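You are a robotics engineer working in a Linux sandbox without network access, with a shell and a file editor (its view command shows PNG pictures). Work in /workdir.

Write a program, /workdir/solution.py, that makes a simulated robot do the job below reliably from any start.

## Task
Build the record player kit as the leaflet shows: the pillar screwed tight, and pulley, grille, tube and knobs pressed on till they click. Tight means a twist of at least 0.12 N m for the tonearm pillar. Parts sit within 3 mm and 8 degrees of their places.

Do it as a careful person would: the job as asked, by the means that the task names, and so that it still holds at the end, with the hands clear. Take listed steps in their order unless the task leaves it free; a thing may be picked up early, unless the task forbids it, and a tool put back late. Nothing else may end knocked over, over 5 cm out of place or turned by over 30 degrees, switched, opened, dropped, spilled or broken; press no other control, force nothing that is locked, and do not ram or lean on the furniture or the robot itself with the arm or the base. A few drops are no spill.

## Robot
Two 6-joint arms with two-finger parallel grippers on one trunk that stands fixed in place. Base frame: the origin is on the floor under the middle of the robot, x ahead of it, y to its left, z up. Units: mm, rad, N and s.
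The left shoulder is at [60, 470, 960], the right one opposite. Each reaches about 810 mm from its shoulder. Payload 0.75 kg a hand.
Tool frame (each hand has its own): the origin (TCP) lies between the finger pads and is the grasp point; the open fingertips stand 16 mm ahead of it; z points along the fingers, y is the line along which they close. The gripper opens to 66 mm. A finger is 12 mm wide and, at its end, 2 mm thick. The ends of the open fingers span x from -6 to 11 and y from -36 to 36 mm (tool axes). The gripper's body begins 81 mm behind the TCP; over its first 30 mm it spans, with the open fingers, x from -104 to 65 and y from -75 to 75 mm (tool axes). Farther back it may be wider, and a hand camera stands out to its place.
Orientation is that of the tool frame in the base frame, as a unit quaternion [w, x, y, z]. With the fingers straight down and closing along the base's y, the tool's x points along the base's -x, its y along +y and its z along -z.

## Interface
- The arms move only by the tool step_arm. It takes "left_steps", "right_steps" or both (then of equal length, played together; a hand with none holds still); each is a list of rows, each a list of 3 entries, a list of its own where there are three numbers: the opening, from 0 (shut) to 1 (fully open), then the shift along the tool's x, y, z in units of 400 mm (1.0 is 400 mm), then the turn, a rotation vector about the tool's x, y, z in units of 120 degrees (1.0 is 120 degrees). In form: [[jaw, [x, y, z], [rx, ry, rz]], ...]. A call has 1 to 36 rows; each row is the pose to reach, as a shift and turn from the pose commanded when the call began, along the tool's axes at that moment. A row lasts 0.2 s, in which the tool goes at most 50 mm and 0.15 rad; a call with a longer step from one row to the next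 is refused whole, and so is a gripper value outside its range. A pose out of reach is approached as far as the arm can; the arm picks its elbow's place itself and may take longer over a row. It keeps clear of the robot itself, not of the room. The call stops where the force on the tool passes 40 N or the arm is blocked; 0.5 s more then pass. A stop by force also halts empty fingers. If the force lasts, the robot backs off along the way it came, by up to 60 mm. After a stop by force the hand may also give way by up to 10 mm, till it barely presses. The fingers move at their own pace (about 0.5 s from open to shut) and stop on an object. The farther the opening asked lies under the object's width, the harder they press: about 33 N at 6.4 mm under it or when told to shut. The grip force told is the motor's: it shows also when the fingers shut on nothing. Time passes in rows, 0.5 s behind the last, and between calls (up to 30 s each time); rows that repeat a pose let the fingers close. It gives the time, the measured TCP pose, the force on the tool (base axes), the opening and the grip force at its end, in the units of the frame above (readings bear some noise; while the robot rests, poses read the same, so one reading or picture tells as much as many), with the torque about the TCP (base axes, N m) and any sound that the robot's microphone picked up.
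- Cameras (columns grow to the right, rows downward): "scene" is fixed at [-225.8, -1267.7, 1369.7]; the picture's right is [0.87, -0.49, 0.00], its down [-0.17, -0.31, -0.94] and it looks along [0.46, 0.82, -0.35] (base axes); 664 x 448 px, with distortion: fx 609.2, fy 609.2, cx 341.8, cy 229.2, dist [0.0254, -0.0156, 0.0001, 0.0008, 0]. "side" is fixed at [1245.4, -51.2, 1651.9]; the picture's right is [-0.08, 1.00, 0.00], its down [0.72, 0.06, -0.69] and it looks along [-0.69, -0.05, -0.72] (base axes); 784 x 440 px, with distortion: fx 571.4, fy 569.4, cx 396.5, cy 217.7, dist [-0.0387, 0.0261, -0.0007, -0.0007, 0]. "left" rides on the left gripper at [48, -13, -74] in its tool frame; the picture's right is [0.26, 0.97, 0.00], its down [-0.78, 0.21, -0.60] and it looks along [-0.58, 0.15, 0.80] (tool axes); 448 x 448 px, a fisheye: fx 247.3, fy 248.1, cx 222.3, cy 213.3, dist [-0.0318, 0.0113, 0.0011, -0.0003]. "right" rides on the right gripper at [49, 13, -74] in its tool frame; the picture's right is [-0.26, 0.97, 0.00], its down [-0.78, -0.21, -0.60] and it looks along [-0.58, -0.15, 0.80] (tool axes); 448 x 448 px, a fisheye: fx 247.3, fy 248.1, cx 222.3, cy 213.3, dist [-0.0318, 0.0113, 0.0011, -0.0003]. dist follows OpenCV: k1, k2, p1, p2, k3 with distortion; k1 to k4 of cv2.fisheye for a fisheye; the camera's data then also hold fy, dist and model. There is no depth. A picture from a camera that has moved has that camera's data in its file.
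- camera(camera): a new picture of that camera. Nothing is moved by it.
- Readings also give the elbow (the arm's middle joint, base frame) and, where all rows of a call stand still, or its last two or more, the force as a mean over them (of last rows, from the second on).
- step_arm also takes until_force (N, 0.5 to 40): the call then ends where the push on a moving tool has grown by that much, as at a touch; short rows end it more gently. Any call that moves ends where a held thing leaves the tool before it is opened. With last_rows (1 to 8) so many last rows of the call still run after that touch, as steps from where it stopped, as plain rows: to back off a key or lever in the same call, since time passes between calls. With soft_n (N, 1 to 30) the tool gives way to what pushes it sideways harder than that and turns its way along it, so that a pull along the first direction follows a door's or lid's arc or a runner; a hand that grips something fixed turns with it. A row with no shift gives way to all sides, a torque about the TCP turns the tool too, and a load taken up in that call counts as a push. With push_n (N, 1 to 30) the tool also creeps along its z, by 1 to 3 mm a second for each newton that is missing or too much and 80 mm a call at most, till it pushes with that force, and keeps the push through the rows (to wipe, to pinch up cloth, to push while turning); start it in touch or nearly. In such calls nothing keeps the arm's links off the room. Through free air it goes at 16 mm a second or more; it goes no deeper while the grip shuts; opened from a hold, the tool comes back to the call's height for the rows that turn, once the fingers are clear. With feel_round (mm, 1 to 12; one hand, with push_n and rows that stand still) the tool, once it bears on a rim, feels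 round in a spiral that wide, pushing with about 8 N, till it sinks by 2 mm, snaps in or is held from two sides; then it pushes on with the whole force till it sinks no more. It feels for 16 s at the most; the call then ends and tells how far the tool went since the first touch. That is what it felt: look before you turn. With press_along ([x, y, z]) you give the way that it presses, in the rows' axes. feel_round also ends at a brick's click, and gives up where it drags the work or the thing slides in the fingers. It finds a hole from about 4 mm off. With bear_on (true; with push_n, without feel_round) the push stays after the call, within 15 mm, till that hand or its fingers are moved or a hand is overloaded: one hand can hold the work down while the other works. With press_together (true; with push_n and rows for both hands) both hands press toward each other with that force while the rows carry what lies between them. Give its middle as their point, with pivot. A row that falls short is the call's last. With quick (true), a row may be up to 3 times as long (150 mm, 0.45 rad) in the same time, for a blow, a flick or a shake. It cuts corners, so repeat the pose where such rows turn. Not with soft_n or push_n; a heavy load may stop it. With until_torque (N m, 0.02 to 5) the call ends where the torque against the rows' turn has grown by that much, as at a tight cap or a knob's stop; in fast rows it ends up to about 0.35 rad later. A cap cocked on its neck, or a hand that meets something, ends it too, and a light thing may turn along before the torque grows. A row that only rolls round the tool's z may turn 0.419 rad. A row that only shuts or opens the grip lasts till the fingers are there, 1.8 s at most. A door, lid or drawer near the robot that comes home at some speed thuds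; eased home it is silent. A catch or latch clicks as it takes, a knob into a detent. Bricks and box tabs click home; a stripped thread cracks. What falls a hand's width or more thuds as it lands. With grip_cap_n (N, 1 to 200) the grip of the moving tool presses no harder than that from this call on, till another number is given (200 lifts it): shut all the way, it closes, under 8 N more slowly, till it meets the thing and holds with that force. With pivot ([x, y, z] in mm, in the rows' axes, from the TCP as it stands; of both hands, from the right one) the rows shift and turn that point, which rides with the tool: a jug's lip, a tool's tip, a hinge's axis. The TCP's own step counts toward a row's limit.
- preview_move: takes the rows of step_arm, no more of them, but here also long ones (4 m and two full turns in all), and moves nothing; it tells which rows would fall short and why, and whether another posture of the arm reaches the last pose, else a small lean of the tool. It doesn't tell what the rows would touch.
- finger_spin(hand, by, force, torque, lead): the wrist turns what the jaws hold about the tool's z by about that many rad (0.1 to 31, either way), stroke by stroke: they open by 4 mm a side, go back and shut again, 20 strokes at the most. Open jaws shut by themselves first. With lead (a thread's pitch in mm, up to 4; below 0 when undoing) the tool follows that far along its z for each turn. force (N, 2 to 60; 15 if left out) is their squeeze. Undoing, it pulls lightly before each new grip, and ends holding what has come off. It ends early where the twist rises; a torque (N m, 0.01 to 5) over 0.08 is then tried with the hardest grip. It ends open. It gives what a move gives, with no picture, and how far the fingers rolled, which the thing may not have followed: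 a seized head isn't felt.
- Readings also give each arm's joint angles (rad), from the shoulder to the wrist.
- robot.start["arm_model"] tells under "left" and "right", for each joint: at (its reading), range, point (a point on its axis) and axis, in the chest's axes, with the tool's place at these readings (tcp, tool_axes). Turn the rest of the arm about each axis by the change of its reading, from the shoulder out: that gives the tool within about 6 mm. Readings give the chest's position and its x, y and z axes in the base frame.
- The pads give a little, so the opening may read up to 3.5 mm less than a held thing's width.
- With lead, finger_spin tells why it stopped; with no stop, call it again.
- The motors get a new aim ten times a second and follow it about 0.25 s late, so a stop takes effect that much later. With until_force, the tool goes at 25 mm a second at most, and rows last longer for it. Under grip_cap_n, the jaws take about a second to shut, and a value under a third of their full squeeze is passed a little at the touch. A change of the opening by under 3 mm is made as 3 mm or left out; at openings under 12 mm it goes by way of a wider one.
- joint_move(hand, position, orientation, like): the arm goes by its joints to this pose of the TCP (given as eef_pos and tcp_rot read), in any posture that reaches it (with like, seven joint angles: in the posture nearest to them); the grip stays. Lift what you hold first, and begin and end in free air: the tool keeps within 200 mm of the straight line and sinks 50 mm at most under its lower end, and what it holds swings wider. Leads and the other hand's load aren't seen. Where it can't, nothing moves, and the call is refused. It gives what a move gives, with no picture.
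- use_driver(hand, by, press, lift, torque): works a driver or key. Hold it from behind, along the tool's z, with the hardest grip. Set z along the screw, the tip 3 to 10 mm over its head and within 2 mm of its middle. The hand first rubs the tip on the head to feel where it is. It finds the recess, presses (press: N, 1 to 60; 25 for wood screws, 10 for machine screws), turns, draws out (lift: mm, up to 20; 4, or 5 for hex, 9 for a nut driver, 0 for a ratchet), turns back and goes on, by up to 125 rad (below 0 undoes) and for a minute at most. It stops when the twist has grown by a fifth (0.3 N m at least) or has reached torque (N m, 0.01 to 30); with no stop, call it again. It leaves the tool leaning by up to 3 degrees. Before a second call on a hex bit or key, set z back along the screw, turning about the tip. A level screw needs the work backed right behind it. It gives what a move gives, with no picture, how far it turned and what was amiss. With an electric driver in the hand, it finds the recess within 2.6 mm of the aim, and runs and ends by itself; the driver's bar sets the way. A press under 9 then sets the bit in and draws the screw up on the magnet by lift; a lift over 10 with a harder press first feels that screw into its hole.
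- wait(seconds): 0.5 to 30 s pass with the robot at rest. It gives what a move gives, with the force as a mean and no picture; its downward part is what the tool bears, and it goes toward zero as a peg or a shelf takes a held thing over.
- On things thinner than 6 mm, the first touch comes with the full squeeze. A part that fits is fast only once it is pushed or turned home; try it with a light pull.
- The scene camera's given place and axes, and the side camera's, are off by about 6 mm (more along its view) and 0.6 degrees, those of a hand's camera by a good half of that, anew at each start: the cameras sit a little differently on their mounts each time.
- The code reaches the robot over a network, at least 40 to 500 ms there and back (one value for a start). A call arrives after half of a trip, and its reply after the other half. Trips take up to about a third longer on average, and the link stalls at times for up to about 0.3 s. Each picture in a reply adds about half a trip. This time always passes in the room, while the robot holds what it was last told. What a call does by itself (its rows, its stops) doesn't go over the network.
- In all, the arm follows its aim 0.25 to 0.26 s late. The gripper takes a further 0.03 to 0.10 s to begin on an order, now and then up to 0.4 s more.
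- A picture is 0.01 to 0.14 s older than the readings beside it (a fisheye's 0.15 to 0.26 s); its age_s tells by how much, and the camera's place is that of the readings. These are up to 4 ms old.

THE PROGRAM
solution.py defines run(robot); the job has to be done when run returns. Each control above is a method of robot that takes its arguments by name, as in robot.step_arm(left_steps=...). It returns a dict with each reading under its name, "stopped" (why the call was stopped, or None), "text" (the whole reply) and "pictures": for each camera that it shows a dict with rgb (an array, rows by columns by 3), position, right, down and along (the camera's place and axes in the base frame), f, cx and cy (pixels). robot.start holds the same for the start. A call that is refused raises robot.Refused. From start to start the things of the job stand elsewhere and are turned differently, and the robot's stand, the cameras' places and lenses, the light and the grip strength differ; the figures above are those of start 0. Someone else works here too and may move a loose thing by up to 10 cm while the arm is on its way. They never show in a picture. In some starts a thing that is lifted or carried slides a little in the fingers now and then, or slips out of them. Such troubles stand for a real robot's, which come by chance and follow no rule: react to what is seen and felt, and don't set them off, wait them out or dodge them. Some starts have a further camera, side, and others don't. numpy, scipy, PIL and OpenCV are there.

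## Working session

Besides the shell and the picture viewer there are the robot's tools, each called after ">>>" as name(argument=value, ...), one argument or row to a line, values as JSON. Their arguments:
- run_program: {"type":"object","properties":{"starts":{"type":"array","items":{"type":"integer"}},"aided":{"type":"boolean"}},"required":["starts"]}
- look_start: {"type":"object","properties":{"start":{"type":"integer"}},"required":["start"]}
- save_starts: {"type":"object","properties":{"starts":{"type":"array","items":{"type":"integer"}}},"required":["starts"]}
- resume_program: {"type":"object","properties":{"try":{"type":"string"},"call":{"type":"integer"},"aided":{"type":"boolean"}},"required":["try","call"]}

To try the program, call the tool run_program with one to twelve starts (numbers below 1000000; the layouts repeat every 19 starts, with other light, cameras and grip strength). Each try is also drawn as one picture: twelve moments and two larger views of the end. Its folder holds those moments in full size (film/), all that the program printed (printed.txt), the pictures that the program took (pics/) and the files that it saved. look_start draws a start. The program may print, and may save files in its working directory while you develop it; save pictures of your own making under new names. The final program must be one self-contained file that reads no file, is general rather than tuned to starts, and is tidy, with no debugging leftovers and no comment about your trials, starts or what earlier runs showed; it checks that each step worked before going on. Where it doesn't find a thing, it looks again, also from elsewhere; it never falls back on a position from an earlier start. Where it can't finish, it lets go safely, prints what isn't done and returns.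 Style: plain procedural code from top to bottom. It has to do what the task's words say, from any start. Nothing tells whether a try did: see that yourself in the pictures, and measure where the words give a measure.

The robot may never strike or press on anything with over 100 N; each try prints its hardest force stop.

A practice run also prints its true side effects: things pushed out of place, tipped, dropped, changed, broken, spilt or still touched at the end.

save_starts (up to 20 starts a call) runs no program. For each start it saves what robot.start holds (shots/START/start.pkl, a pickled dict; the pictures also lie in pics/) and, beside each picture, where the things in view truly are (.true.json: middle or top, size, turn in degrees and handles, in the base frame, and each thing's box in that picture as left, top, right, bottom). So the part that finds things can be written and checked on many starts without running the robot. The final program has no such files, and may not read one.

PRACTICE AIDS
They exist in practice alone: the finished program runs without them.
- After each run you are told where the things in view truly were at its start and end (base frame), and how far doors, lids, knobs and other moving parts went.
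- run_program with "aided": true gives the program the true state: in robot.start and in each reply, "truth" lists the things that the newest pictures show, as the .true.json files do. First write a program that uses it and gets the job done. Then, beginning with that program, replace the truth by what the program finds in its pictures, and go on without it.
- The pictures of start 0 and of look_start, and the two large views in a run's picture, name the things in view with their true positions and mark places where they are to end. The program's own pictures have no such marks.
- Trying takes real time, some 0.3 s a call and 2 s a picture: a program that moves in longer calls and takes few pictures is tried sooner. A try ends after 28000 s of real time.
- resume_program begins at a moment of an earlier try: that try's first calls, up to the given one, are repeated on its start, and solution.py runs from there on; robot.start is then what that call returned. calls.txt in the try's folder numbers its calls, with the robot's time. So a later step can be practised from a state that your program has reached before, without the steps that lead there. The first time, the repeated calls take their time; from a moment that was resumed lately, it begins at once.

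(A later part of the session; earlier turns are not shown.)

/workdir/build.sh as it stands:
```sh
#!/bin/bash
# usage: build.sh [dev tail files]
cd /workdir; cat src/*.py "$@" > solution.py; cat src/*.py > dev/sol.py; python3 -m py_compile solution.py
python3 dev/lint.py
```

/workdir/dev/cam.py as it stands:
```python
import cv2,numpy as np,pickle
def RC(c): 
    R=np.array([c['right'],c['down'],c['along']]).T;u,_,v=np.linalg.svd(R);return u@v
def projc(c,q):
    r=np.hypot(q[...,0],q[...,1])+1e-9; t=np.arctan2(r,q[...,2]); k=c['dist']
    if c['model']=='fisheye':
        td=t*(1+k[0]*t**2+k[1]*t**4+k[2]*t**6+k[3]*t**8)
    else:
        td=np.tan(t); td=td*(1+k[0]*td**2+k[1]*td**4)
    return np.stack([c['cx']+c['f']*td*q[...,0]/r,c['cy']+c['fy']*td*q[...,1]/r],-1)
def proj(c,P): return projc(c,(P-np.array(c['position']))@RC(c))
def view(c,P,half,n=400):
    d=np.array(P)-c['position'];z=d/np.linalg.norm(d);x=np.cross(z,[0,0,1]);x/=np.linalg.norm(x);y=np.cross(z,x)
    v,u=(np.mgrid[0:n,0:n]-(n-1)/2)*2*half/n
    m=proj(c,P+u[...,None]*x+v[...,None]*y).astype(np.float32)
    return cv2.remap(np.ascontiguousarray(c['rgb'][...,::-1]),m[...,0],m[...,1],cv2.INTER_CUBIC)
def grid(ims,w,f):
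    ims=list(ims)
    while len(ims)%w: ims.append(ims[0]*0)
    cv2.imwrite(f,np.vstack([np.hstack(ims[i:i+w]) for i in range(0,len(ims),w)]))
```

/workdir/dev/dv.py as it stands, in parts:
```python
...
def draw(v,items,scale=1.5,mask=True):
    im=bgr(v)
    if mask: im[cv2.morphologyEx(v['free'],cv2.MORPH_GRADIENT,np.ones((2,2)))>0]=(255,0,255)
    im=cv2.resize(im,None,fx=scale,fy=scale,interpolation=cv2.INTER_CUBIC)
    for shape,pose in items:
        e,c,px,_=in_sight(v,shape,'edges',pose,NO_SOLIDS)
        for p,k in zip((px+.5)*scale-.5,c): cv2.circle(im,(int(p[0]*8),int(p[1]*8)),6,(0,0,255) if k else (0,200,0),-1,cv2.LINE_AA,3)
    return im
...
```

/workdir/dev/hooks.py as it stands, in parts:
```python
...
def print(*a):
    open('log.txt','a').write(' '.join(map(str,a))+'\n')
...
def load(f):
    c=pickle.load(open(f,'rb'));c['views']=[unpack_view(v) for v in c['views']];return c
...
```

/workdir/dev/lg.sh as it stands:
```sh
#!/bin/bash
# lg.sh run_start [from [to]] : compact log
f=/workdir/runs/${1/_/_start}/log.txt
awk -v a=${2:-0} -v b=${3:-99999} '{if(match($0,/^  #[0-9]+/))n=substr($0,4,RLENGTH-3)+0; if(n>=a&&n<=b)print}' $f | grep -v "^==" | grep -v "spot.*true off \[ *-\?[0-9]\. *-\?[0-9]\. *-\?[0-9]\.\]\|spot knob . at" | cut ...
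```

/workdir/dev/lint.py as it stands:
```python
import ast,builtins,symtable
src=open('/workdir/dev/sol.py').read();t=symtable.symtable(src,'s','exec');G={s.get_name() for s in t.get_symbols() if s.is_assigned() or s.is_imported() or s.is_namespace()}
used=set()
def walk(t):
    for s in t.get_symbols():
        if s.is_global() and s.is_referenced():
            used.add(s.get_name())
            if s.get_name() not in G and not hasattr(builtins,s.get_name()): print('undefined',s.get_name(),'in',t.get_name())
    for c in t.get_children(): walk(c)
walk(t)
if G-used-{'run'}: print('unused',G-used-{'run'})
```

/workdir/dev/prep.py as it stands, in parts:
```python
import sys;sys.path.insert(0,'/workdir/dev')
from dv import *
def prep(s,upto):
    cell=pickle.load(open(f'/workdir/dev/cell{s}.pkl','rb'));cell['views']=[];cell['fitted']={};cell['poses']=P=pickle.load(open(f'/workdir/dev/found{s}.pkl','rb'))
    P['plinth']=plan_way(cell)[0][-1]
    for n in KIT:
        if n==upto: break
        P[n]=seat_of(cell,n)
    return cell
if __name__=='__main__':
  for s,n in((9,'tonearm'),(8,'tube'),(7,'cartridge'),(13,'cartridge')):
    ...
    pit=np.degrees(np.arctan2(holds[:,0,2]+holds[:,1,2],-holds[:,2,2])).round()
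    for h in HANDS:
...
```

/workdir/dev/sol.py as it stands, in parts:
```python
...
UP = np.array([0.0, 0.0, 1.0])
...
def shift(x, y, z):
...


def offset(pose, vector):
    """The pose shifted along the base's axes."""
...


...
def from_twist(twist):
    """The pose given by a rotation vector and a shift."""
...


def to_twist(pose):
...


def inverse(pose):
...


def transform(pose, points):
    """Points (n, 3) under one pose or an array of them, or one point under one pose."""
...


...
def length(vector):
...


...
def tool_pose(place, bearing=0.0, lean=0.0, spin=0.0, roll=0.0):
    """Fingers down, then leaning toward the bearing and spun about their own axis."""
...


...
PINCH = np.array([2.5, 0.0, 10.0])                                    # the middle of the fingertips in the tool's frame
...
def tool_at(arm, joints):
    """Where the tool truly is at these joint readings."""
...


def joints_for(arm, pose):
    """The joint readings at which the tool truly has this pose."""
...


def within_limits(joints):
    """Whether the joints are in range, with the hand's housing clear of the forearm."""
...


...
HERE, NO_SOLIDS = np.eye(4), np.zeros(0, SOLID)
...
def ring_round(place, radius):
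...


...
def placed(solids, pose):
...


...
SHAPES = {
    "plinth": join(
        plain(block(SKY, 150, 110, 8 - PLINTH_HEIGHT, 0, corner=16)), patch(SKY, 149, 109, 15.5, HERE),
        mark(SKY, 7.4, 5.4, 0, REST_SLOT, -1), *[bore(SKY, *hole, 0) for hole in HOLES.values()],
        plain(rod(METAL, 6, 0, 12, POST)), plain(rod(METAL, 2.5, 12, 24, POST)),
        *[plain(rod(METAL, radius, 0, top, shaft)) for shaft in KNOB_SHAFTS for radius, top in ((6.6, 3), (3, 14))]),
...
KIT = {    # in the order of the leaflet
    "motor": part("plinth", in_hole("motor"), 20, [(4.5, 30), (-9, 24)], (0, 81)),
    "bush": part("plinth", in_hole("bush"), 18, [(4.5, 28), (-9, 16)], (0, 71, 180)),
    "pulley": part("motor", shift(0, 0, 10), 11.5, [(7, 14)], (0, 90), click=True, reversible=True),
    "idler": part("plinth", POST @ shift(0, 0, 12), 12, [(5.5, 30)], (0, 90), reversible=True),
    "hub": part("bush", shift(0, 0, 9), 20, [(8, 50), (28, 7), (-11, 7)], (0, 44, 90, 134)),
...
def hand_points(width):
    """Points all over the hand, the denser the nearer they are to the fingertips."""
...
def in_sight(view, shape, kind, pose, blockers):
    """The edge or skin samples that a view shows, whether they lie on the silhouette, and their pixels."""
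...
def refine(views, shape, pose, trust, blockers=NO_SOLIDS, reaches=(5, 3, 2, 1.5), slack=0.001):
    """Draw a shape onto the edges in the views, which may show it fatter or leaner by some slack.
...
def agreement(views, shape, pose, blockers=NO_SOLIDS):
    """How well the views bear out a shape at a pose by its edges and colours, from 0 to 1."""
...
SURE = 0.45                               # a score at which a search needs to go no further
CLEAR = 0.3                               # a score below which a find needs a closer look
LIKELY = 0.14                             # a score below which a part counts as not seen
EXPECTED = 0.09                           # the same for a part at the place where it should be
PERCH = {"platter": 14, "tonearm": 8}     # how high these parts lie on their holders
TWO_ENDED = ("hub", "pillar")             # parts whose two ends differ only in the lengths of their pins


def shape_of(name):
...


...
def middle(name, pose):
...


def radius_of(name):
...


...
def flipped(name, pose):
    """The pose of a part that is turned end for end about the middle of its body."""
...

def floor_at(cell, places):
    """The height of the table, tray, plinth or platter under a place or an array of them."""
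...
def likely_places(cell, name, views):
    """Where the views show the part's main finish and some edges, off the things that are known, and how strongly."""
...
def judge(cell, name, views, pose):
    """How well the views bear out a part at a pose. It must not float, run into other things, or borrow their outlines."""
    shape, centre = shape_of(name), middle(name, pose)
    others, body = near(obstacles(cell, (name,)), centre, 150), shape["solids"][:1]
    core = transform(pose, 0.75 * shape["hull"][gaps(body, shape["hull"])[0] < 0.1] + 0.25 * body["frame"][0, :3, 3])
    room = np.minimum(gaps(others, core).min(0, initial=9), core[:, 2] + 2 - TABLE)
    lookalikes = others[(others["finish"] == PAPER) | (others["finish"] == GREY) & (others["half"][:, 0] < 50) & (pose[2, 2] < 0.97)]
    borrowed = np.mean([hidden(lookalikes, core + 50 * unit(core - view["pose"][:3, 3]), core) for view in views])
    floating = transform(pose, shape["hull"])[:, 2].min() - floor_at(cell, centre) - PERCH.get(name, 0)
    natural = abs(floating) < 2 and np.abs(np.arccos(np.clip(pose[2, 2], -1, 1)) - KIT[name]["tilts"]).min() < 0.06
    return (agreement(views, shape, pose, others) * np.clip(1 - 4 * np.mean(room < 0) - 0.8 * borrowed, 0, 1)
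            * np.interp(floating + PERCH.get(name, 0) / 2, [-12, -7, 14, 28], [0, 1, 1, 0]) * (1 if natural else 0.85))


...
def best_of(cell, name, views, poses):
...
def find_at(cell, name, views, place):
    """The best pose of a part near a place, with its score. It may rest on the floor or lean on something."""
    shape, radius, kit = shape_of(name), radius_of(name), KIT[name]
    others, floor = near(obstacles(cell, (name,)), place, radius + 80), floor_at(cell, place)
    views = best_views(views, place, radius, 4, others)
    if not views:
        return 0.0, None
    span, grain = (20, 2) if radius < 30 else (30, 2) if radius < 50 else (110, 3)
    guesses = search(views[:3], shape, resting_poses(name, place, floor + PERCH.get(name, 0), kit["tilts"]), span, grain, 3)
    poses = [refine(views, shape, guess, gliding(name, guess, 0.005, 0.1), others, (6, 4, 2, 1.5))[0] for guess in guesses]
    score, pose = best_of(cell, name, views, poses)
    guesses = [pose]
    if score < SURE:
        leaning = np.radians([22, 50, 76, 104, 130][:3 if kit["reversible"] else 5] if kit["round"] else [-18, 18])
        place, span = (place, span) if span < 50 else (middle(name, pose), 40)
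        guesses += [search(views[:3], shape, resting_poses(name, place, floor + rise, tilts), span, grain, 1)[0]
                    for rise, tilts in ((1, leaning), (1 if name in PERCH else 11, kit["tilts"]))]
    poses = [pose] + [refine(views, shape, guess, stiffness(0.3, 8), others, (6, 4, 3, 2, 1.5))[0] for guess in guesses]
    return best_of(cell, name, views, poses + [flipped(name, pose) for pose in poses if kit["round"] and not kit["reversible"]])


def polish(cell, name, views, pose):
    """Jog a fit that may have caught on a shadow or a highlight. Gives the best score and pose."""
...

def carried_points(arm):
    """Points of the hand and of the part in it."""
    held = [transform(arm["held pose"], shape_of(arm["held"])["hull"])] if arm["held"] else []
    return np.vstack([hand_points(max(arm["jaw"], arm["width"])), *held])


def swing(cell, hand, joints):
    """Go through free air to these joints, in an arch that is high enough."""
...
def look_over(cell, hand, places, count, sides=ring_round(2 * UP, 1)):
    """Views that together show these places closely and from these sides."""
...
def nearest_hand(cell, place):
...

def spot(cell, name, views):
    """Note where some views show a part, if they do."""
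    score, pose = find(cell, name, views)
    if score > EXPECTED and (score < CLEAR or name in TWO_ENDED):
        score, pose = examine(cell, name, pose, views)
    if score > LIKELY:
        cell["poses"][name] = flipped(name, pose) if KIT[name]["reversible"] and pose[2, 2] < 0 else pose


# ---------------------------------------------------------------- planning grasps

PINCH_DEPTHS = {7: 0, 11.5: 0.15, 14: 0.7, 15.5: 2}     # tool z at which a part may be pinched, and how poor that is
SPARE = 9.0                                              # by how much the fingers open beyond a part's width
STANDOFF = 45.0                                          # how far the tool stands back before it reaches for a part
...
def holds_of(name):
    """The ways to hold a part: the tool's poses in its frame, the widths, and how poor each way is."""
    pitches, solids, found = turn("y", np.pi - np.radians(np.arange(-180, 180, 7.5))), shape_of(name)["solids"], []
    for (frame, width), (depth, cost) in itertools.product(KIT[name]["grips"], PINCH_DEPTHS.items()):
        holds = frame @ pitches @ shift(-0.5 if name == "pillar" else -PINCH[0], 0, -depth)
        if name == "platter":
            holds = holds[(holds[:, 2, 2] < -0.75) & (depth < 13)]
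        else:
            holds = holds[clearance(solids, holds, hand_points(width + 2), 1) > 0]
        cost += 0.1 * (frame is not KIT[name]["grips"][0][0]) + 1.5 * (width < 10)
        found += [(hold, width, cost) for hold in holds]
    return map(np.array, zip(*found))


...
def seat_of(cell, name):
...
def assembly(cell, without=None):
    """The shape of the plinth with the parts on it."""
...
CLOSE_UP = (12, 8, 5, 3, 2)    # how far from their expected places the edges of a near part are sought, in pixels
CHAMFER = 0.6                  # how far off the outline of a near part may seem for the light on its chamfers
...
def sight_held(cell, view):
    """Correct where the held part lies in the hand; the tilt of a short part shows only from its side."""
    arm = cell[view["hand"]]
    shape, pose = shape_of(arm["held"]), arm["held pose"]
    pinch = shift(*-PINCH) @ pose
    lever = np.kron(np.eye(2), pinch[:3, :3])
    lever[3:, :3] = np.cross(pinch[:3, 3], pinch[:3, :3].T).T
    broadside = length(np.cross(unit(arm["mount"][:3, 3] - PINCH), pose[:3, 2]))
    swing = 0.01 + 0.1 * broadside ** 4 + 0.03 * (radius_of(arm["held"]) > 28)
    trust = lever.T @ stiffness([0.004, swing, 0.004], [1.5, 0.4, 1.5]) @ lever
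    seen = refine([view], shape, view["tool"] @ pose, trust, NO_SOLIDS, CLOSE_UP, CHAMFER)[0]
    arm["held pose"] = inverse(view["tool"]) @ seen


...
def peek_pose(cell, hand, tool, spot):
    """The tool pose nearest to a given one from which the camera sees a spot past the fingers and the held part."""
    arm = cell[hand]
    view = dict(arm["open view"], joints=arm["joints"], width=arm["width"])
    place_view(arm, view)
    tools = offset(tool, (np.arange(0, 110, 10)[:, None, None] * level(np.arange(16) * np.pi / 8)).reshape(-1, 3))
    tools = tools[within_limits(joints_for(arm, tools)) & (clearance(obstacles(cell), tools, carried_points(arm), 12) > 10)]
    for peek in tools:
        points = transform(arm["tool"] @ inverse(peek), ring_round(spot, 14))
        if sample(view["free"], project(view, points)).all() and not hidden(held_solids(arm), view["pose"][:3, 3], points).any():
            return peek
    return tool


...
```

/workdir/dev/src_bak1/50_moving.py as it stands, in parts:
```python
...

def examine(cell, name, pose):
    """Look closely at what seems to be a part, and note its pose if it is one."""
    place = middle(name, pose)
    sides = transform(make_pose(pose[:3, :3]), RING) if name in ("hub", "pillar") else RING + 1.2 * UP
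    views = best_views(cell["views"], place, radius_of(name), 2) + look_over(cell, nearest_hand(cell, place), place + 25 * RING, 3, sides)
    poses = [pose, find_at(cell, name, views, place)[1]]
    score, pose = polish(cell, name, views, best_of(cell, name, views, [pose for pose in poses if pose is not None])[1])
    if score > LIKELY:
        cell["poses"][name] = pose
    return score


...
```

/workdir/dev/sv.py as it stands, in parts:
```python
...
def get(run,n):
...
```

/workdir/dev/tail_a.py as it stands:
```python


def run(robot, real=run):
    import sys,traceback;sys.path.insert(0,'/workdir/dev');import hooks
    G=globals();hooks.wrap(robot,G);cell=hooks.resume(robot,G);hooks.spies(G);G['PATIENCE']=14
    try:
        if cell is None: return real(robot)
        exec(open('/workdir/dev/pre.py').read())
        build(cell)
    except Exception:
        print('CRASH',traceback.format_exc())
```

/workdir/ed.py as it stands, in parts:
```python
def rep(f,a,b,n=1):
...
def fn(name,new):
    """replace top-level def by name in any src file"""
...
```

View /workdir/v/a.png

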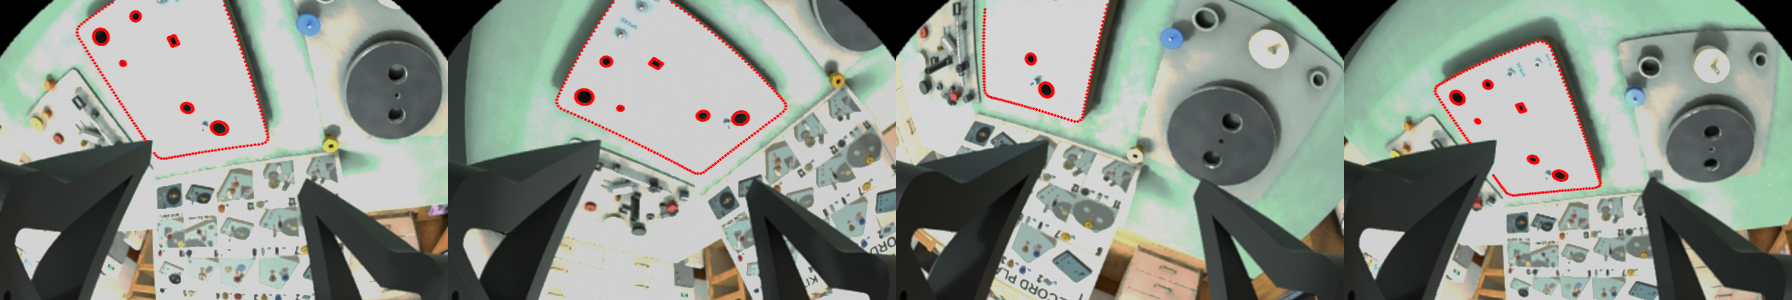

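```bash
cd /workdir && dev/lg.sh 032_1904 170 720; echo; dev/lg.sh 032_1916 | grep -n "pulley" | cut -c1-420
```

```text
#170 row 4 (left hand): the held thing left the tool; 
#176 locate_plinth [424.7 0.1] yaw -166.5; 
#176 slide left [424.7 0.1] -> [356 -16] (goal [356 -16]); 
Setback: the plinth is not where it was; 
#182 locate_plinth [478.6 4.7] yaw -166.6; 
#182 slide left [478.6 4.7] -> [356 -16] (goal [356 -16]); #197 seen 0.66 miss [-1.7 -1.5 -0.9] width 48.2; #202 row 4 (left hand): the held thing left the tool; 
#208 locate_plinth [410.5 1.5] yaw -162.9; 
#208 slide left [410.5 1.5] -> [356 -16] (goal [356 -16]); #219 seen 0.65 miss [-1 -1.2 0.9] width 45.9; 
#229 locate_plinth [345.1 -21.1] yaw -165.7; 
#229 pick motor left w30/30 pitch 52 lean 29 cost 1.2 at [480 179 754] t81 off [-1 -2 1] t81; #240 seen 0.42 miss [0.1 1.3 3.4] width 28.2; #241 put seat lean 52; #244 held 0.24 moved [0.2 -1.4 -2.3] w 28.2 tilt 0/1; #248 held 0.26 moved [0.1 0.2 -0.3] w 28.2 tilt 0/1; entry [0.1 -0.3 -3.8] [-4.1, 4.7, 4.7]; #259 the left went: [-0.4, -0.2, -10.8]: SANK; felt [-0.5 -0.7 -14.3] [-0.4, 0.6, -0.4]; left [-0.2 -1.2 5.5] [-6.6, 8.0, 8.1]; 
#274 inspect motor 0.36 at [-105 -35.8 0.5] err [0.3 -0.4 0.3] TRUE [-105.5 -34.5 1 ] tilt 0; 
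#274 pick bush left w16/16 pitch 128 lean 50 cost 8.9 at [438 509 754] t178 off [4 -2 -1] t180; #285 seen 0.28 miss [0.2 -0.4 1.1] width 14.9; #286 put stop [276 198] lean 57; #289 held 0.31 moved [0.1 -0.2 -0.3] w 14.9 tilt 71/73; 
#299 pick bush left w28/28 pitch 52 lean 23 cost 1.3 at [280 200 752] t71 off [1 -2 42] t73; #309 seen 0.57 miss [0.6 -0.2 -0.2] width 26.6; #310 put seat lean 52; #313 held 0.21 moved [0 0.3 0.9] w 26.6 tilt 0/1; #317 held 0.26 moved [0.1 -0.6 1.1] w 26.6 tilt 1/1; entry [-0.6 0 -2.5] [-6.9, 5.6, 3.8]; #326 the left went: [1.9, 0.9, -6.0]; felt [0.9 1.5 -8.3] [0.6, 0.4, 2.1]; left [0.9 1.4 9.7] [-7.0, 10.7, 9.2]; 
#342 inspect bush 0.42 at [-55.5 -0.6 5.5] err [0.8 10 1.1] TRUE [-55.5 0.4 7 ] tilt 2; pressed 44 [-0.1 -1.6 -5.2] [0.0, 0.0, 33.1]; 
#374 inspect bush 0.32 at [-54.8 0.6 0.1] err [0.6 4.6 0.3] TRUE [-54.3 1.2 1 ] tilt 6; pressed 44 [0.3 -1.6 -0.4] [-1.0, -0.7, 32.0]; 
#405 inspect bush 0.47 at [-54.6 0.1 -0.4] err [0.4 4.1 4 ] TRUE [-54.3 1.2 0 ] tilt 5; 
#405 pick bush right w28/28 pitch 0 lean 4 cost 0.2 at [397 -7 780] t4 off [-1 -2 0] t5; #416 seen 0.54 miss [0.7 -0.2 0.5] width 26.9; #417 put seat lean 0; 
Setback: the plinth is not where it was; #421 row 4 (right hand): the force on the tool passed its limit at 40 N (the readings are from after the stop); #422 stopped (right hand): the held thing left the tool; 
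Setback: the bush is not held as it should be; 
#427 locate_plinth [331.3 -103.3] yaw 178.4; 
#437 inspect bush 0.55 at [-55.1 0.6 1.8] err [0.6 6.3 4 ] TRUE [-55.1 1.1 4 ] tilt 6; pressed 40 [0.2 1.3 -5.7] [2.7, 3.1, 33.6]; 
#466 inspect bush 0.43 at [-54.7 0.1 -4.3] err [0.3 0.2 2.6] TRUE [-55.1 1.1 -3 ] tilt 1; 
#466 pick pulley right w14/14 pitch 7 lean 9 cost 0.6 at [569 -152 746] t2 off [-5 -4 1] t0; #477 seen 0.55 miss [-0.3 -0.9 0.2] width 12.5; #478 put seat lean 7; #481 held 0.03 moved [-0.1 0.1 0.4] w 12.5 tilt 1/2; #485 held 0.03 moved [-0 -0 0.1] w 12.5 tilt 1/2; entry [0 -0.2 -4.9] [-1.3, -1.7, 1.7]; left [0.6 0.5 -1.1] [3.5, 4.3, 10.4]; 
#510 inspect pulley 0.19 at [-105.2 -36.1 17.4] err [0.4 0.4 0.7] TRUE [-104.9 -34.7 18 ] tilt 0; #525 heard: snap; pressed 20 [-0.4 -0.6 -1 ] [2.3, 1.2, 16.1]; 
#536 inspect pulley 0.21 at [-105.4 -36.2 16.5] err [0.6 -0.5 1.9] TRUE [-105.9 -34.7 17 ] tilt 0; 
#536 pick idler right w30/30 pitch 0 lean 0 cost 0.3 at [523 -379 751] t0 off [0 -37 -0] t0; 
Setback: the idler is not where it was; #541 track_plinth NONE; 
#544 locate_plinth [331.4 -103.4] yaw 178.3; 
#553 pick idler right w30/30 pitch 0 lean 2 cost 0.5 at [531 -413 751] t2 off [-8 -3 0] t0; #563 seen 0.61 miss [1.1 1.1 1.1] width 28.6; #564 put seat lean 0; #567 held 0.51 moved [-0.3 -1.3 -0.2] w 28.6 tilt 1/2; #571 held 0.50 moved [-0.3 -0.1 0.3] w 28.6 tilt 1/2; entry [0.6 1 -7.1] [-0.1, -0.3, 2.0]; left [1.1 1.2 -1.6] [0.3, -0.4, 7.4]; 
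#597 inspect idler 0.59 at [-92.1 -17.6 18.2] err [0.2 0.7 1.6] TRUE [-92.5 -16.2 18 ] tilt 0; 
#597 pick hub left w7/7 pitch 52 lean 46 cost 3.2 at [367 353 764] t89 off [3 -2 1] t90; #608 seen 0.25 miss [-0.2 -0.2 1.4] width 5.4; #609 put seat lean 52; #612 held 0.39 moved [0 -0.4 -0.8] w 5.4 tilt 0/1; #616 held 0.31 moved [0.1 -0.1 0 ] w 5.4 tilt 0/1; entry [-0.1 -0.3 -6.5] [-2.0, 2.6, 1.6]; left [0.2 -1 0.3] [-4.5, 6.2, 7.3]; 
#642 inspect hub 0.49 at [-54.6 0.9 20.2] err [1 1.2 0.7] TRUE [-55.1 2.1 20 ] tilt 1; 
#642 pick platter left w43/43 pitch 23 lean 23 cost 2.6 at [598 335 765] t1 off [2 -5 0] t0; #653 seen 0.59 miss [-0.6 -0.4 3.4] width 45.9; #654 put seat lean 23; #657 track_plinth NONE; 
Setback: the plinth is not where it was; #658 row 5 (left hand): the force on the tool passed its limit at 40 N (the readings are from after the stop); #661 held 0.22 moved [-1.8 1.4 2.9] w 44.6 tilt 2/2; #670 put_aside ok; 
#672 locate_plinth [330.8 -103.6] yaw 178.4; 
#682 inspect idler 0.63 at [-92.2 -17.6 17.5] err [0.3 -0 0.8] TRUE [-92.5 -16.2 18 ] tilt 0; 
#691 inspect hub 0.47 at [-54.8 0.1 19.3] err [0.2 0.3 0.3] TRUE [-55.1 1.1 20 ] tilt 0; 
#701 pick platter left w43/50 pitch 38 lean 37 cost inf at [312 119 744] t1 off [-1 -1 1] t0; 
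Setback: the platter can't be taken as it lies; 
#703 locate_plinth [331.3 -102.8] yaw 178.4; 

10:#330 pick pulley right w14/14 pitch 75 lean 20 cost 6.4 at [629 -152 747] t88 off [-3 3 0] t90; #342 seen 0.49 miss [-1.2 -0.4 1.1] width 12.8; #343 put stop [293 -258] lean 15; #346 held 0.53 moved [0.8 -0.3 0.4] w 12.8 tilt 89/88; 
11:#355 pick pulley right w14/14 pitch 45 lean 45 cost 2.3 at [296 -264 747] t90 off [-1 3 40] t88; #365 seen 0.50 miss [0.3 1.5 0.6] width 12.8; #366 put seat lean 45; #369 held 0.35 moved [0 -0.2 0.7] w 12.8 tilt 0/179; #374 held 0.36 moved [0 -0.1 -0.1] w 12.8 tilt 0/179; entry [-0.4 -0.3 -5.5] [-3.3, -6.8, 1.6]; left [0.3 1.3 1.4] [-1.9, -6.1, 8.0]; 
12:#399 inspect pulley 0.32 at [-105.5 -36 16 ] err [0.5 -1 0.7] TRUE [-105.4 -35.8 17 ] tilt 180; pressed 44 [0.9 -0.3 0.4] [2.6, -6.0, 31.7]; 
13:#430 inspect pulley 0.31 at [-105.4 -36.1 16 ] err [0.5 -1 0.5] TRUE [-105.4 -35.8 17 ] tilt 180; pressed 40 [0.3 0.6 0.4] [2.4, -3.4, 38.1]; 
14:#459 inspect pulley 0.21 at [-105.2 -36.2 16.1] err [0.4 -0.9 1.5] TRUE [-105.4 -35.8 17 ] tilt 180; 
15:#459 pick pulley left w14/14 pitch 0 lean 2 cost 0.8 at [258 99 796] t2 off [-4 2 1] t180; #469 seen 0.40 miss [-0.4 0.2 0.6] width 12.8; #470 put seat lean 0; #473 held 0.17 moved [0.2 -0.3 -1 ] w 12.8 tilt 0/178; #477 held 0.16 moved [0.1 0.3 -0.5] w 12.8 tilt 0/178; entry [-0.2 0.1 -6 ] [0.1, 0.2, 1.6]; left [0.3 -1 -0.3] [-1.0, 2.4, 10.5]; 
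16:#501 inspect pulley 0.25 at [-104.4 -35.6 16.3] err [0.6 -0.7 0.7] TRUE [-104.4 -35.8 17 ] tilt 180; pressed 36 [0.2 0.8 0 ] [1.4, -2.1, 34.8]; 
17:#529 inspect pulley 0.32 at [-104.3 -35.5 15.9] err [0.7 -1.1 0.4] TRUE [-104.4 -34.8 17 ] tilt 180; pressed 40 [0.5 0.2 0.6] [0.7, -3.3, 37.1]; 
18:#558 inspect pulley 0.31 at [-104.3 -35.5 16 ] err [0.7 -1 0.9] TRUE [-104.4 -34.8 17 ] tilt 180; 
19:#558 pick pulley left w14/14 pitch 0 lean 1 cost 0.8 at [258 98 796] t1 off [-3 2 1] t180; 
20:Setback: the pulley is not where it was; 
22:#572 inspect pulley 0.23 at [-103.9 -35.5 15.6] err [1.2 -1.4 1.4] TRUE [-104.4 -34.8 17 ] tilt 180; 
23:#572 pick pulley left w14/14 pitch 0 lean 1 cost 0.9 at [259 99 796] t1 off [-4 1 1] t180; #582 seen 0.37 miss [0.1 0.2 -0.5] width 12.8; #583 put seat lean 0; #586 held 0.14 moved [0.1 0.4 -0.4] w 12.8 tilt 0/178; #590 held 0.12 moved [0.1 0.2 -0.2] w 12.8 tilt 0/178; entry [-0.2 0.1 -6.6] [0.4, -0.5, 1.9]; left [-0 -0.4 -0 ] [-1.2, 2.9, 11.1]; 
24:#614 inspect pulley 0.23 at [-104.7 -35.5 16 ] err [0.5 -1 0.9] TRUE [-104.4 -35.8 17 ] tilt 180; pressed 36 [0.7 -0.2 0.4] [1.3, -2.9, 33.6]; 
25:#642 inspect pulley 0.21 at [-104.5 -35.4 16 ] err [0.7 -1 1 ] TRUE [-104.4 -34.8 17 ] tilt 180; pressed 40 [-0.9 0.8 0.3] [0.0, -0.6, 33.7]; 
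26:#671 inspect pulley 0.27 at [-104.3 -35.3 15.9] err [0.8 -1.1 1 ] TRUE [-104.4 -34.8 17 ] tilt 180; 
27:#671 pick pulley left w14/14 pitch 0 lean 1 cost 0.8 at [259 99 796] t1 off [-4 1 1] t180; #681 seen 0.18 miss [0.3 1 0.1] width 12.8; #682 put seat lean 0; #685 held 0.11 moved [0.1 0.1 -0.4] w 12.8 tilt 0/179; #689 held 0.11 moved [0.2 0.1 -0.2] w 12.8 tilt 0/178; entry [-0.1 -0.6 -5.5] [-0.3, 0.3, 0.4]; left [-0.1 -1.2 -0.2] [-0.1, 0.3, 7.8]; Not done: pulley, idler, hub, platter, adapter, rest, pillar, tonearm
```

```bash
cd /workdir && grep -E "^#65[3-9] " runs/032_start1904/trace.txt | cut -c1-260; sed -n '655,660p' runs/032_start1904/calls.txt | cut -c1-200; cd dev; export OMP_NUM_THREADS=1; rm -f ../v/a.png; python3 sv.py 032_1904 657 661 032_1908 $(grep -m1 -n "track_plinth NONE" ../runs/032_start1908/log.txt | sed 's/.*#\([0-9]*\).*/\1/'); python3 - <<'E'
from dv import *
from sv import get
import json
v,c,T=get('032_1904',657);arm=c['left']
print(arm['tool'],arm['joints'],(arm['tool']@arm['held pose'])[:3,3],c['poses']['hub'][:3,3])
for l in open('../runs/032_start1904/raw.txt'):
    r=json.loads(l)
    if 657<=r[0]<=661: print(r[0],np.array(r[3]),np.array(r[4]),(tool_at(arm,np.array(r[4]))@arm['held pose'])[:3,3],r[6])
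E
```

```text
#653 l n2 daim [0. 0. 0. 0. 0. 0.] dq [-2.9 -0.1 -0.5 -0.2 -3.2 -2.4] lead [-2.1 -1.  23.6 -2.2 -7.3  6.6] F [-7.5, 1.6, 1.1] w 45.9
#654 l n6 daim [ -2.1 -80.7 -42.7  20.1  81.4 -48.5] dq [ -0.6 -39.4 -24.8  20.8  73.6 -37.6] lead [ -3.6 -42.4   6.   -2.8   0.5  -4.3] F [1.5, -0.8, -8.6] w 44.6
#655 l n21 daim [ -946.7   167.1  -483.6   427.7   -55.8 -1585.6] dq [ -951.    141.6  -509.4   419.6   -38.4 -1579.6] lead [  0.7 -14.3  33.8   1.7 -12.5 -10.1] F [0.4, -1.6, -3.0] w 44.0
#656 l n1 daim [0. 0. 0. 0. 0. 0.] dq [ 0.2  0.5  0.3 -0.  -0.8  0.1] lead [  0.5 -14.8  33.5   1.8 -11.7 -10.3] F [0.6, -2.0, -2.6] w 44.0
#658 l n16 daim [  -5.4   14.1   79.2   40.9   52.8 -153.2] dq [  -4.9  -28.9   99.3   43.    36.9 -163.7] lead [ 0.  27.7 13.1 -0.8  3.3  0.2] F [-4.8, 8.9, -3.6] w 44.2
655 928.2 s step_arm
656 929.1 s step_arm
657 929.2 s camera
658 930.9 s step_arm
659 933.1 s joint_move
660 933.9 s step_arm
[[  -0.4    0.9    0.2  384.4]
 [   0.8    0.5   -0.3 -108.7]
 [  -0.4    0.    -0.9  870.4]
 [   0.     0.     0.     1. ]] [-1.1  1.   0.6  0.1  1.1  0.1] [ 385.5 -110.6  853.8] [ 385.8 -105.3  789. ]
658 [-1.1  1.   0.7  0.1  1.1 -0.1] [-1.1  1.   0.7  0.1  1.1 -0.1] [376.5 -85.1 833.7] [-4.8, 8.9, -3.6]
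660 [-1.2  0.5  1.8  0.6  0.8 -1.8] [-1.2  0.6  1.8  0.6  0.8 -1.8] [311.7 122.5 771.7] [2.2, -5.5, -7.1]
```

View /workdir/v/a.png

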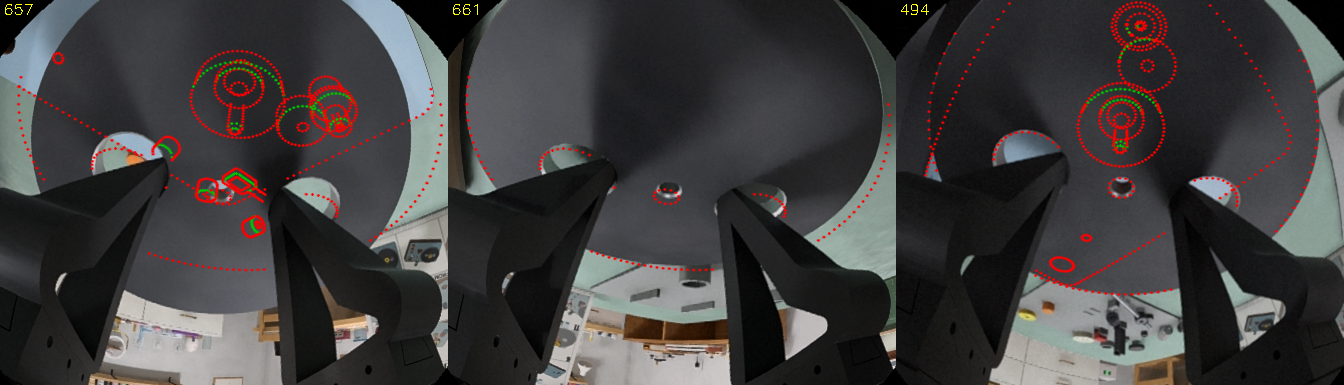

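```bash
cd /workdir/dev; export OMP_NUM_THREADS=1; python3 - <<'E'
from prep import *
import json
c=prep(8,'tube');P=c['poses'];print(P['tube'].round(2),floor_at(c,P['tube'][:3,3]),P['right tray'][:3,3],P['leaflet'][:3,3])
for z in (-10,0,7,28,45,55): print(z,transform(P['tube'],[0,0,z]),length((transform(P['tube'],[0,0,z])-c['right']['shoulder'][:3,3])[:2]))
st=pickle.load(open(glob.glob('../shots/3808/start.pkl')[0],'rb'));print(st['arm_model']['right']['range'])
for f in sorted(glob.glob('../shots/38*/pics/*scene*.true.json')):
    s=int(f.split('/')[2]);T={}
    for g in glob.glob(f'../shots/{s}/pics/*.true.json'):
        d=json.load(open(g));T.update({t['name']:t for t in (d if isinstance(d,list) else d['things'])})
    o=[(n,t['centre'],int(min(np.hypot(t['centre'][0]-60,t['centre'][1]-y) for y in(470,-470)))) for n,t in T.items() if any(k.split()[0] in n for k in KIT)]
    o=[x for x in o if x[2]>670]
    if o: print(s,s%19,o)
arm=c['right'];print(arm['offsets'])
for lean in np.radians([45,50,55,60,63,70]):
    d=np.arange(650,800.);t=tool_pose(arm['shoulder'][:3,3]*[1,1,0]+d[:,None]*[1,0,0]+752*UP,0,lean)@shift(0,0,-15.5);j=joints_for(arm,t);ok=within_limits(j);print(np.degrees(lean),d[ok].max() if ok.any() else 0,np.round(j[ok][-1:],2).tolist())
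E
```

```text
[[  0.06  -0.74  -0.67 688.76]
 [ -0.23  -0.66   0.71 -72.91]
 [ -0.97   0.11  -0.21 757.45]
 [  0.     0.     0.     1.  ]] 745.9838738563196 [ 553.69 -188.64  745.98] [728.88 155.7  740.01]
-10 [695.44 -80.05 759.55] 745.5492066140788
0 [688.76 -72.91 757.45] 743.6564190450955
7 [684.09 -67.91 755.98] 742.4052160496478
28 [670.07 -52.91 751.58] 739.0192957733951
45 [658.72 -40.77 748.01] 736.6861714094102
55 [652.04 -33.62 745.91] 735.4857780641298
[[-3.05433, 3.05433], [-1.81514, 1.22173], [0.0, 0.0], [0.03491, 3.10669], [-3.05433, 3.05433], [-1.8326, 2.19911], [-3.05433, 3.05433]]
3800 0 [('small speaker', [724.0, -314.0, 755.0], 682), ('tonearm pillar', [690.0, -221.0, 757.0], 677), ('amplifier tube', [681.0, -155.0, 756.0], 696)]
3801 1 [('amplifier tube', [720.0, -254.0, 750.0], 694)]
3802 2 [('counterweight', [678.0, -169.0, 752.0], 687)]
3803 3 [('tonearm pillar', [718.0, -289.0, 751.0], 682)]
3804 4 [('amplifier tube', [760.0, -392.0, 751.0], 704)]
3805 5 [('motor pulley', [719.0, -236.0, 747.0], 699), ('amplifier tube', [682.0, -167.0, 757.0], 691)]
3806 6 [('amplifier tube', [743.0, -289.0, 751.0], 706)]
3807 7 [('rubber idler wheel', [725.0, -335.0, 745.0], 678), ('pickup cartridge', [705.0, -152.0, 748.0], 719)]
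3808 8 [('small speaker', [722.0, -235.0, 751.0], 702), ('tonearm pillar', [687.0, -119.0, 757.0], 718), ('amplifier tube', [672.0, -57.0, 754.0], 738)]
3809 9 [('counterweight', [693.0, -136.0, 758.0], 715), ('tonearm pillar', [720.0, -186.0, 752.0], 718), ('amplifier tube', [756.0, -258.0, 751.0], 727)]
3810 10 [('tonearm pillar', [689.0, -168.0, 751.0], 697), ('amplifier tube', [737.0, -252.0, 751.0], 711)]
3811 11 [('counterweight', [693.0, -237.0, 758.0], 674), ('tonearm pillar', [679.0, -192.0, 757.0], 678), ('amplifier tube', [652.0, -90.0, 750.0], 703)]
3812 12 [('counterweight', [671.0, -173.0, 758.0], 679)]
3813 13 [('pickup cartridge', [740.0, -317.0, 748.0], 697), ('amplifier tube', [744.0, -374.0, 751.0], 690)]
3815 15 [('motor pulley', [709.0, -227.0, 747.0], 693), ('amplifier tube', [727.0, -321.0, 751.0], 683)]
3816 16 [('counterweight', [695.0, -148.0, 752.0], 711)]
3817 17 [('pickup cartridge', [715.0, -310.0, 750.0], 674), ('motor pulley', [692.0, -228.0, 753.0], 676)]
3818 18 [('brass bearing bush', [693.0, 166.0, 759.0], 702)]
3819 0 [('small speaker', [724.0, -314.0, 755.0], 682), ('tonearm pillar', [690.0, -221.0, 757.0], 677), ('amplifier tube', [681.0, -155.0, 756.0], 696)]
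3820 1 [('amplifier tube', [720.0, -254.0, 750.0], 694)]
3821 2 [('counterweight', [678.0, -169.0, 752.0], 687)]
3822 3 [('tonearm pillar', [718.0, -289.0, 751.0], 682)]
3823 4 [('amplifier tube', [760.0, -392.0, 751.0], 704)]
3824 5 [('motor pulley', [719.0, -236.0, 747.0], 699), ('amplifier tube', [682.0, -167.0, 757.0], 691)]
3825 6 [('amplifier tube', [743.0, -289.0, 751.0], 706)]
3826 7 [('rubber idler wheel', [725.0, -335.0, 745.0], 678), ('pickup cartridge', [705.0, -152.0, 748.0], 719)]
3827 8 [('small speaker', [722.0, -235.0, 751.0], 702), ('tonearm pillar', [687.0, -119.0, 757.0], 718), ('amplifier tube', [672.0, -57.0, 754.0], 738)]
3828 9 [('counterweight', [693.0, -136.0, 758.0], 715), ('tonearm pillar', [720.0, -186.0, 752.0], 718), ('amplifier tube', [756.0, -258.0, 751.0], 727)]
3829 10 [('tonearm pillar', [689.0, -168.0, 751.0], 697), ('amplifier tube', [737.0, -252.0, 751.0], 711)]
3830 11 [('counterweight', [693.0, -237.0, 758.0], 674), ('tonearm pillar', [679.0, -192.0, 757.0], 678), ('amplifier tube', [652.0, -90.0, 750.0], 703)]
3831 12 [('counterweight', [671.0, -173.0, 758.0], 679)]
3832 13 [('pickup cartridge', [740.0, -318.0, 748.0], 696), ('amplifier tube', [744.0, -375.0, 751.0], 690)]
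3834 15 [('motor pulley', [709.0, -227.0, 747.0], 693), ('amplifier tube', [727.0, -321.0, 751.0], 683)]
3835 16 [('counterweight', [695.0, -148.0, 752.0], 711)]
3836 17 [('pickup cartridge', [715.0, -310.0, 750.0], 674), ('motor pulley', [692.0, -228.0, 753.0], 676)]
3837 18 [('brass bearing bush', [693.0, 166.0, 759.0], 702)]
3838 0 [('small speaker', [724.0, -314.0, 755.0], 682), ('tonearm pillar', [690.0, -222.0, 757.0], 677), ('amplifier tube', [681.0, -156.0, 756.0], 695)]
3839 1 [('amplifier tube', [720.0, -253.0, 750.0], 694)]
3840 2 [('counterweight', [678.0, -169.0, 752.0], 687)]
3841 3 [('tonearm pillar', [718.0, -289.0, 751.0], 682)]
3842 4 [('amplifier tube', [760.0, -392.0, 751.0], 704)]
3843 5 [('motor pulley', [719.0, -236.0, 747.0], 699), ('amplifier tube', [682.0, -167.0, 757.0], 691)]
3844 6 [('amplifier tube', [743.0, -289.0, 751.0], 706)]
3845 7 [('rubber idler wheel', [725.0, -335.0, 745.0], 678), ('pickup cartridge', [705.0, -152.0, 748.0], 719)]
3846 8 [('small speaker', [722.0, -234.0, 751.0], 702), ('tonearm pillar', [687.0, -119.0, 757.0], 718), ('amplifier tube', [672.0, -56.0, 754.0], 738)]
3847 9 [('counterweight', [693.0, -136.0, 758.0], 715), ('tonearm pillar', [720.0, -186.0, 752.0], 718), ('amplifier tube', [756.0, -258.0, 751.0], 727)]
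3848 10 [('tonearm pillar', [689.0, -168.0, 751.0], 697), ('amplifier tube', [737.0, -252.0, 751.0], 711)]
3849 11 [('counterweight', [693.0, -237.0, 758.0], 674), ('tonearm pillar', [679.0, -192.0, 757.0], 678), ('amplifier tube', [652.0, -90.0, 750.0], 703)]
3850 12 [('counterweight', [671.0, -173.0, 758.0], 679)]
3851 13 [('pickup cartridge', [740.0, -318.0, 748.0], 696), ('amplifier tube', [744.0, -375.0, 751.0], 690)]
3853 15 [('motor pulley', [709.0, -227.0, 747.0], 693), ('amplifier tube', [727.0, -321.0, 751.0], 683)]
3854 16 [('counterweight', [695.0, -148.0, 752.0], 711)]
3855 17 [('pickup cartridge', [715.0, -310.0, 750.0], 674), ('motor pulley', [692.0, -228.0, 753.0], 676)]
3856 18 [('brass bearing bush', [693.0, 166.0, 759.0], 702)]
[-0.    0.    0.    0.02 -0.02  0.06]
45.0 734.0 [[0.01, 1.2, 0.73, -0.02, 0.44, -0.06]]
50.0 741.0 [[0.01, 1.2, 0.78, -0.02, 0.3, -0.06]]
55.0 0 []
59.99999999999999 0 []
63.0 0 []
70.0 0 []
```

```bash
cd /workdir && python3 - <<'E'
from ed import *
# finder
rep('45','''EXPECTED = 0.09                           # the same for a part at the place where it should be
''','''EXPECTED = 0.09                           # the same for a part at the place where it should be
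FAINT = 0.04                              # a score below which a find isn't worth a closer look
''')
rep('45','np.mean(room < 0)','np.mean(room < -1)')
fn('find','''
def candidates(cell, name, views):
    """Poses that a part may have anywhere in the views, with their scores, the best first."""
    found, enough = [], 0.0
    for place, heat in itertools.islice(likely_places(cell, name, views), 10):
        if heat < enough:
            break
        score, pose = find_at(cell, name, views, place)
        enough = max(enough, 1.8 * score * heat) if score < SURE else np.inf
        if score > FAINT:
            found.append((score, pose))
    return sorted(found, key=lambda one: -one[0])
''')
fn('examine','''
def examine(cell, name, pose):
    """Look closely at what seems to be a part, and at the hub and the pillar broadside. Gives its score and pose."""
    place = middle(name, pose)
    sides = ring_round(0 * UP, 1) @ pose[:3, :3].T if name in TWO_ENDED else ring_round(1.2 * UP, 1)
    views = look_over(cell, nearest_hand(cell, place), ring_round(place, radius_of(name)), 4, sides)
    if not views:
        return 0.0, pose
    poses = [pose, find_at(cell, name, views, place)[1]]
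    return polish(cell, name, views, best_of(cell, name, views, [pose for pose in poses if pose is not None])[1])
''')
fn('spot','''
def spot(cell, name, views):
    """Note where some views show a part, if they do. One that has long been sought needs less proof."""
    best, found = LIKELY if cell["searches"][name] < 2 else EXPECTED, None
    for score, pose in candidates(cell, name, views)[:3]:
        if best < CLEAR and (found is None or score > best / 2):
            score, pose = examine(cell, name, pose) if score < CLEAR or name in TWO_ENDED else (score, pose)
            best, found = (score, pose) if score > best else (best, found)
    if found is not None:
        hull = transform(found, shape_of(name)["hull"])
        found = offset(found, np.clip((floor_at(cell, hull) - hull[:, 2]).max(), 0, 1.5) * UP)
        cell["poses"][name] = flipped(name, found) if name in EVEN_ENDED and found[2, 2] < 0 else found
''')
rep('45','''TWO_ENDED = ("hub", "pillar")             # parts whose two ends differ only in the lengths of their pins
''','''TWO_ENDED = ("hub", "pillar")             # parts whose two ends differ only in the lengths of their pins
EVEN_ENDED = ("pulley", "idler", "adapter", "counterweight")    # parts whose two ends look the same
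''')
rep('25','(0, 90), click=True, reversible=True)','(0, 90), click=True)')
rep('45','[:3 if kit["reversible"] else 5]','[:3 if name in EVEN_ENDED else 5]')
rep('45','if kit["round"] and not kit["reversible"]])','if kit["round"] and name not in EVEN_ENDED])')
# carried points
fn('carried_points','''
def carried_points(arm):
    """Points of the hand and of the part in it."""
    held = [transform(arm["held pose"], shape_of(arm["held"])["hull"][::skip] * [share, share, 1])
            for skip, share in ((1, 1), (3, 0.7), (4, 0.4), (9, 0.15)) if arm["held"]]
    return np.vstack([hand_points(max(arm["jaw"], arm["width"])), *held])
''')
rep('60','''            holds = holds[(holds[:, 2, 2] < -0.75) & (depth < 13)]
''','''            holds = holds[(holds[:, 2, 2] < -0.75) & (depth < 15)]
''')
rep('60','''        found += [(hold, width, cost) for hold in holds]
''','''        found += [(hold, width, cost + 12 * hold[2, 0] ** 2 * (name == "platter")) for hold in holds]
''')
rep('70','''    seen = refine([view], shape, view["tool"] @ pose, trust, NO_SOLIDS, CLOSE_UP, CHAMFER)[0]
    arm["held pose"] = inverse(view["tool"]) @ seen
''','''    slips = np.vstack([np.zeros(6), *[sign * np.diag([0, 0.22, 0, 5, 0, 5])[1::2] for sign in (1, -1)]])
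    fits = [refine([view], shape, view["tool"] @ shift(*PINCH) @ from_twist(slip) @ pinch, trust, NO_SOLIDS, CLOSE_UP, CHAMFER)[0]
            for slip in slips]
    scores = [agreement([view], shape, fit) - 0.1 * slip.any() for fit, slip in zip(fits, slips)]
    arm["held pose"] = inverse(view["tool"]) @ fits[np.argmax(scores)]
''')
rep('70','"""Correct where the held part lies in the hand; the tilt','"""Correct where the held part lies in the hand, in which it may have slipped. The tilt')
rep('70','np.arange(0, 110, 10)[:, None, None]','np.arange(0, 250, 12)[:, None, None]')
E
./build.sh dev/tail_a.py; cd dev; export OMP_NUM_THREADS=1; python3 - <<'E'
from dv import *
from sv import get
ims=[]
for run,n in(('032_1904',657),('032_1904',661),('032_1908',494)):
    v,c,T=get(run,n);h=v['hand'];arm=c[h];p=arm['held pose'];t=time.time();sight_held(c,v);print(time.time()-t,to_twist(shift(*-PINCH)@arm['held pose']@inverse(p)@shift(*PINCH))*[57,57,57,1,1,1],agreement([v],SHAPES['platter'],v['tool']@arm['held pose']))
    ims.append(draw(v,[(SHAPES['platter'],v['tool']@arm['held pose'])],1,False)[:385])
    if n!=661:
        t=time.time();pk=peek_pose(c,h,arm['tool'],seat_of(c,'platter')[:3,3]);print(time.time()-t,(pk-arm['tool'])[:3,3])
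        w=dict(v,pose=pk@arm['mount']);e,_,px,_=in_sight(w,assembly(c),'edges',c['poses']['plinth'],placed(SHAPES['platter']['solids'],pk@arm['held pose']))
        for q in px: cv2.circle(ims[-1],(int(q[0]),int(q[1])),1,(255,255,0))
grid(ims,3,'/workdir/v/a.png')
E
```

```text
0.1389157772064209 [ -0.2 -24.2  -0.2   1.6   0.2  -0.4] 0.7442063838158033
0.06746649742126465 [127.3 127.3   0. ]
0.13691401481628418 [ 0.2 -1.9 -0.1  1.4  0.4  2.9] 0.22372475059671196
0.1646134853363037 [-0.3 -0.  -0.1  0.8  0.2 -1. ] 0.5882030838508171
0.07049012184143066 [118.8 118.8   0. ]
```

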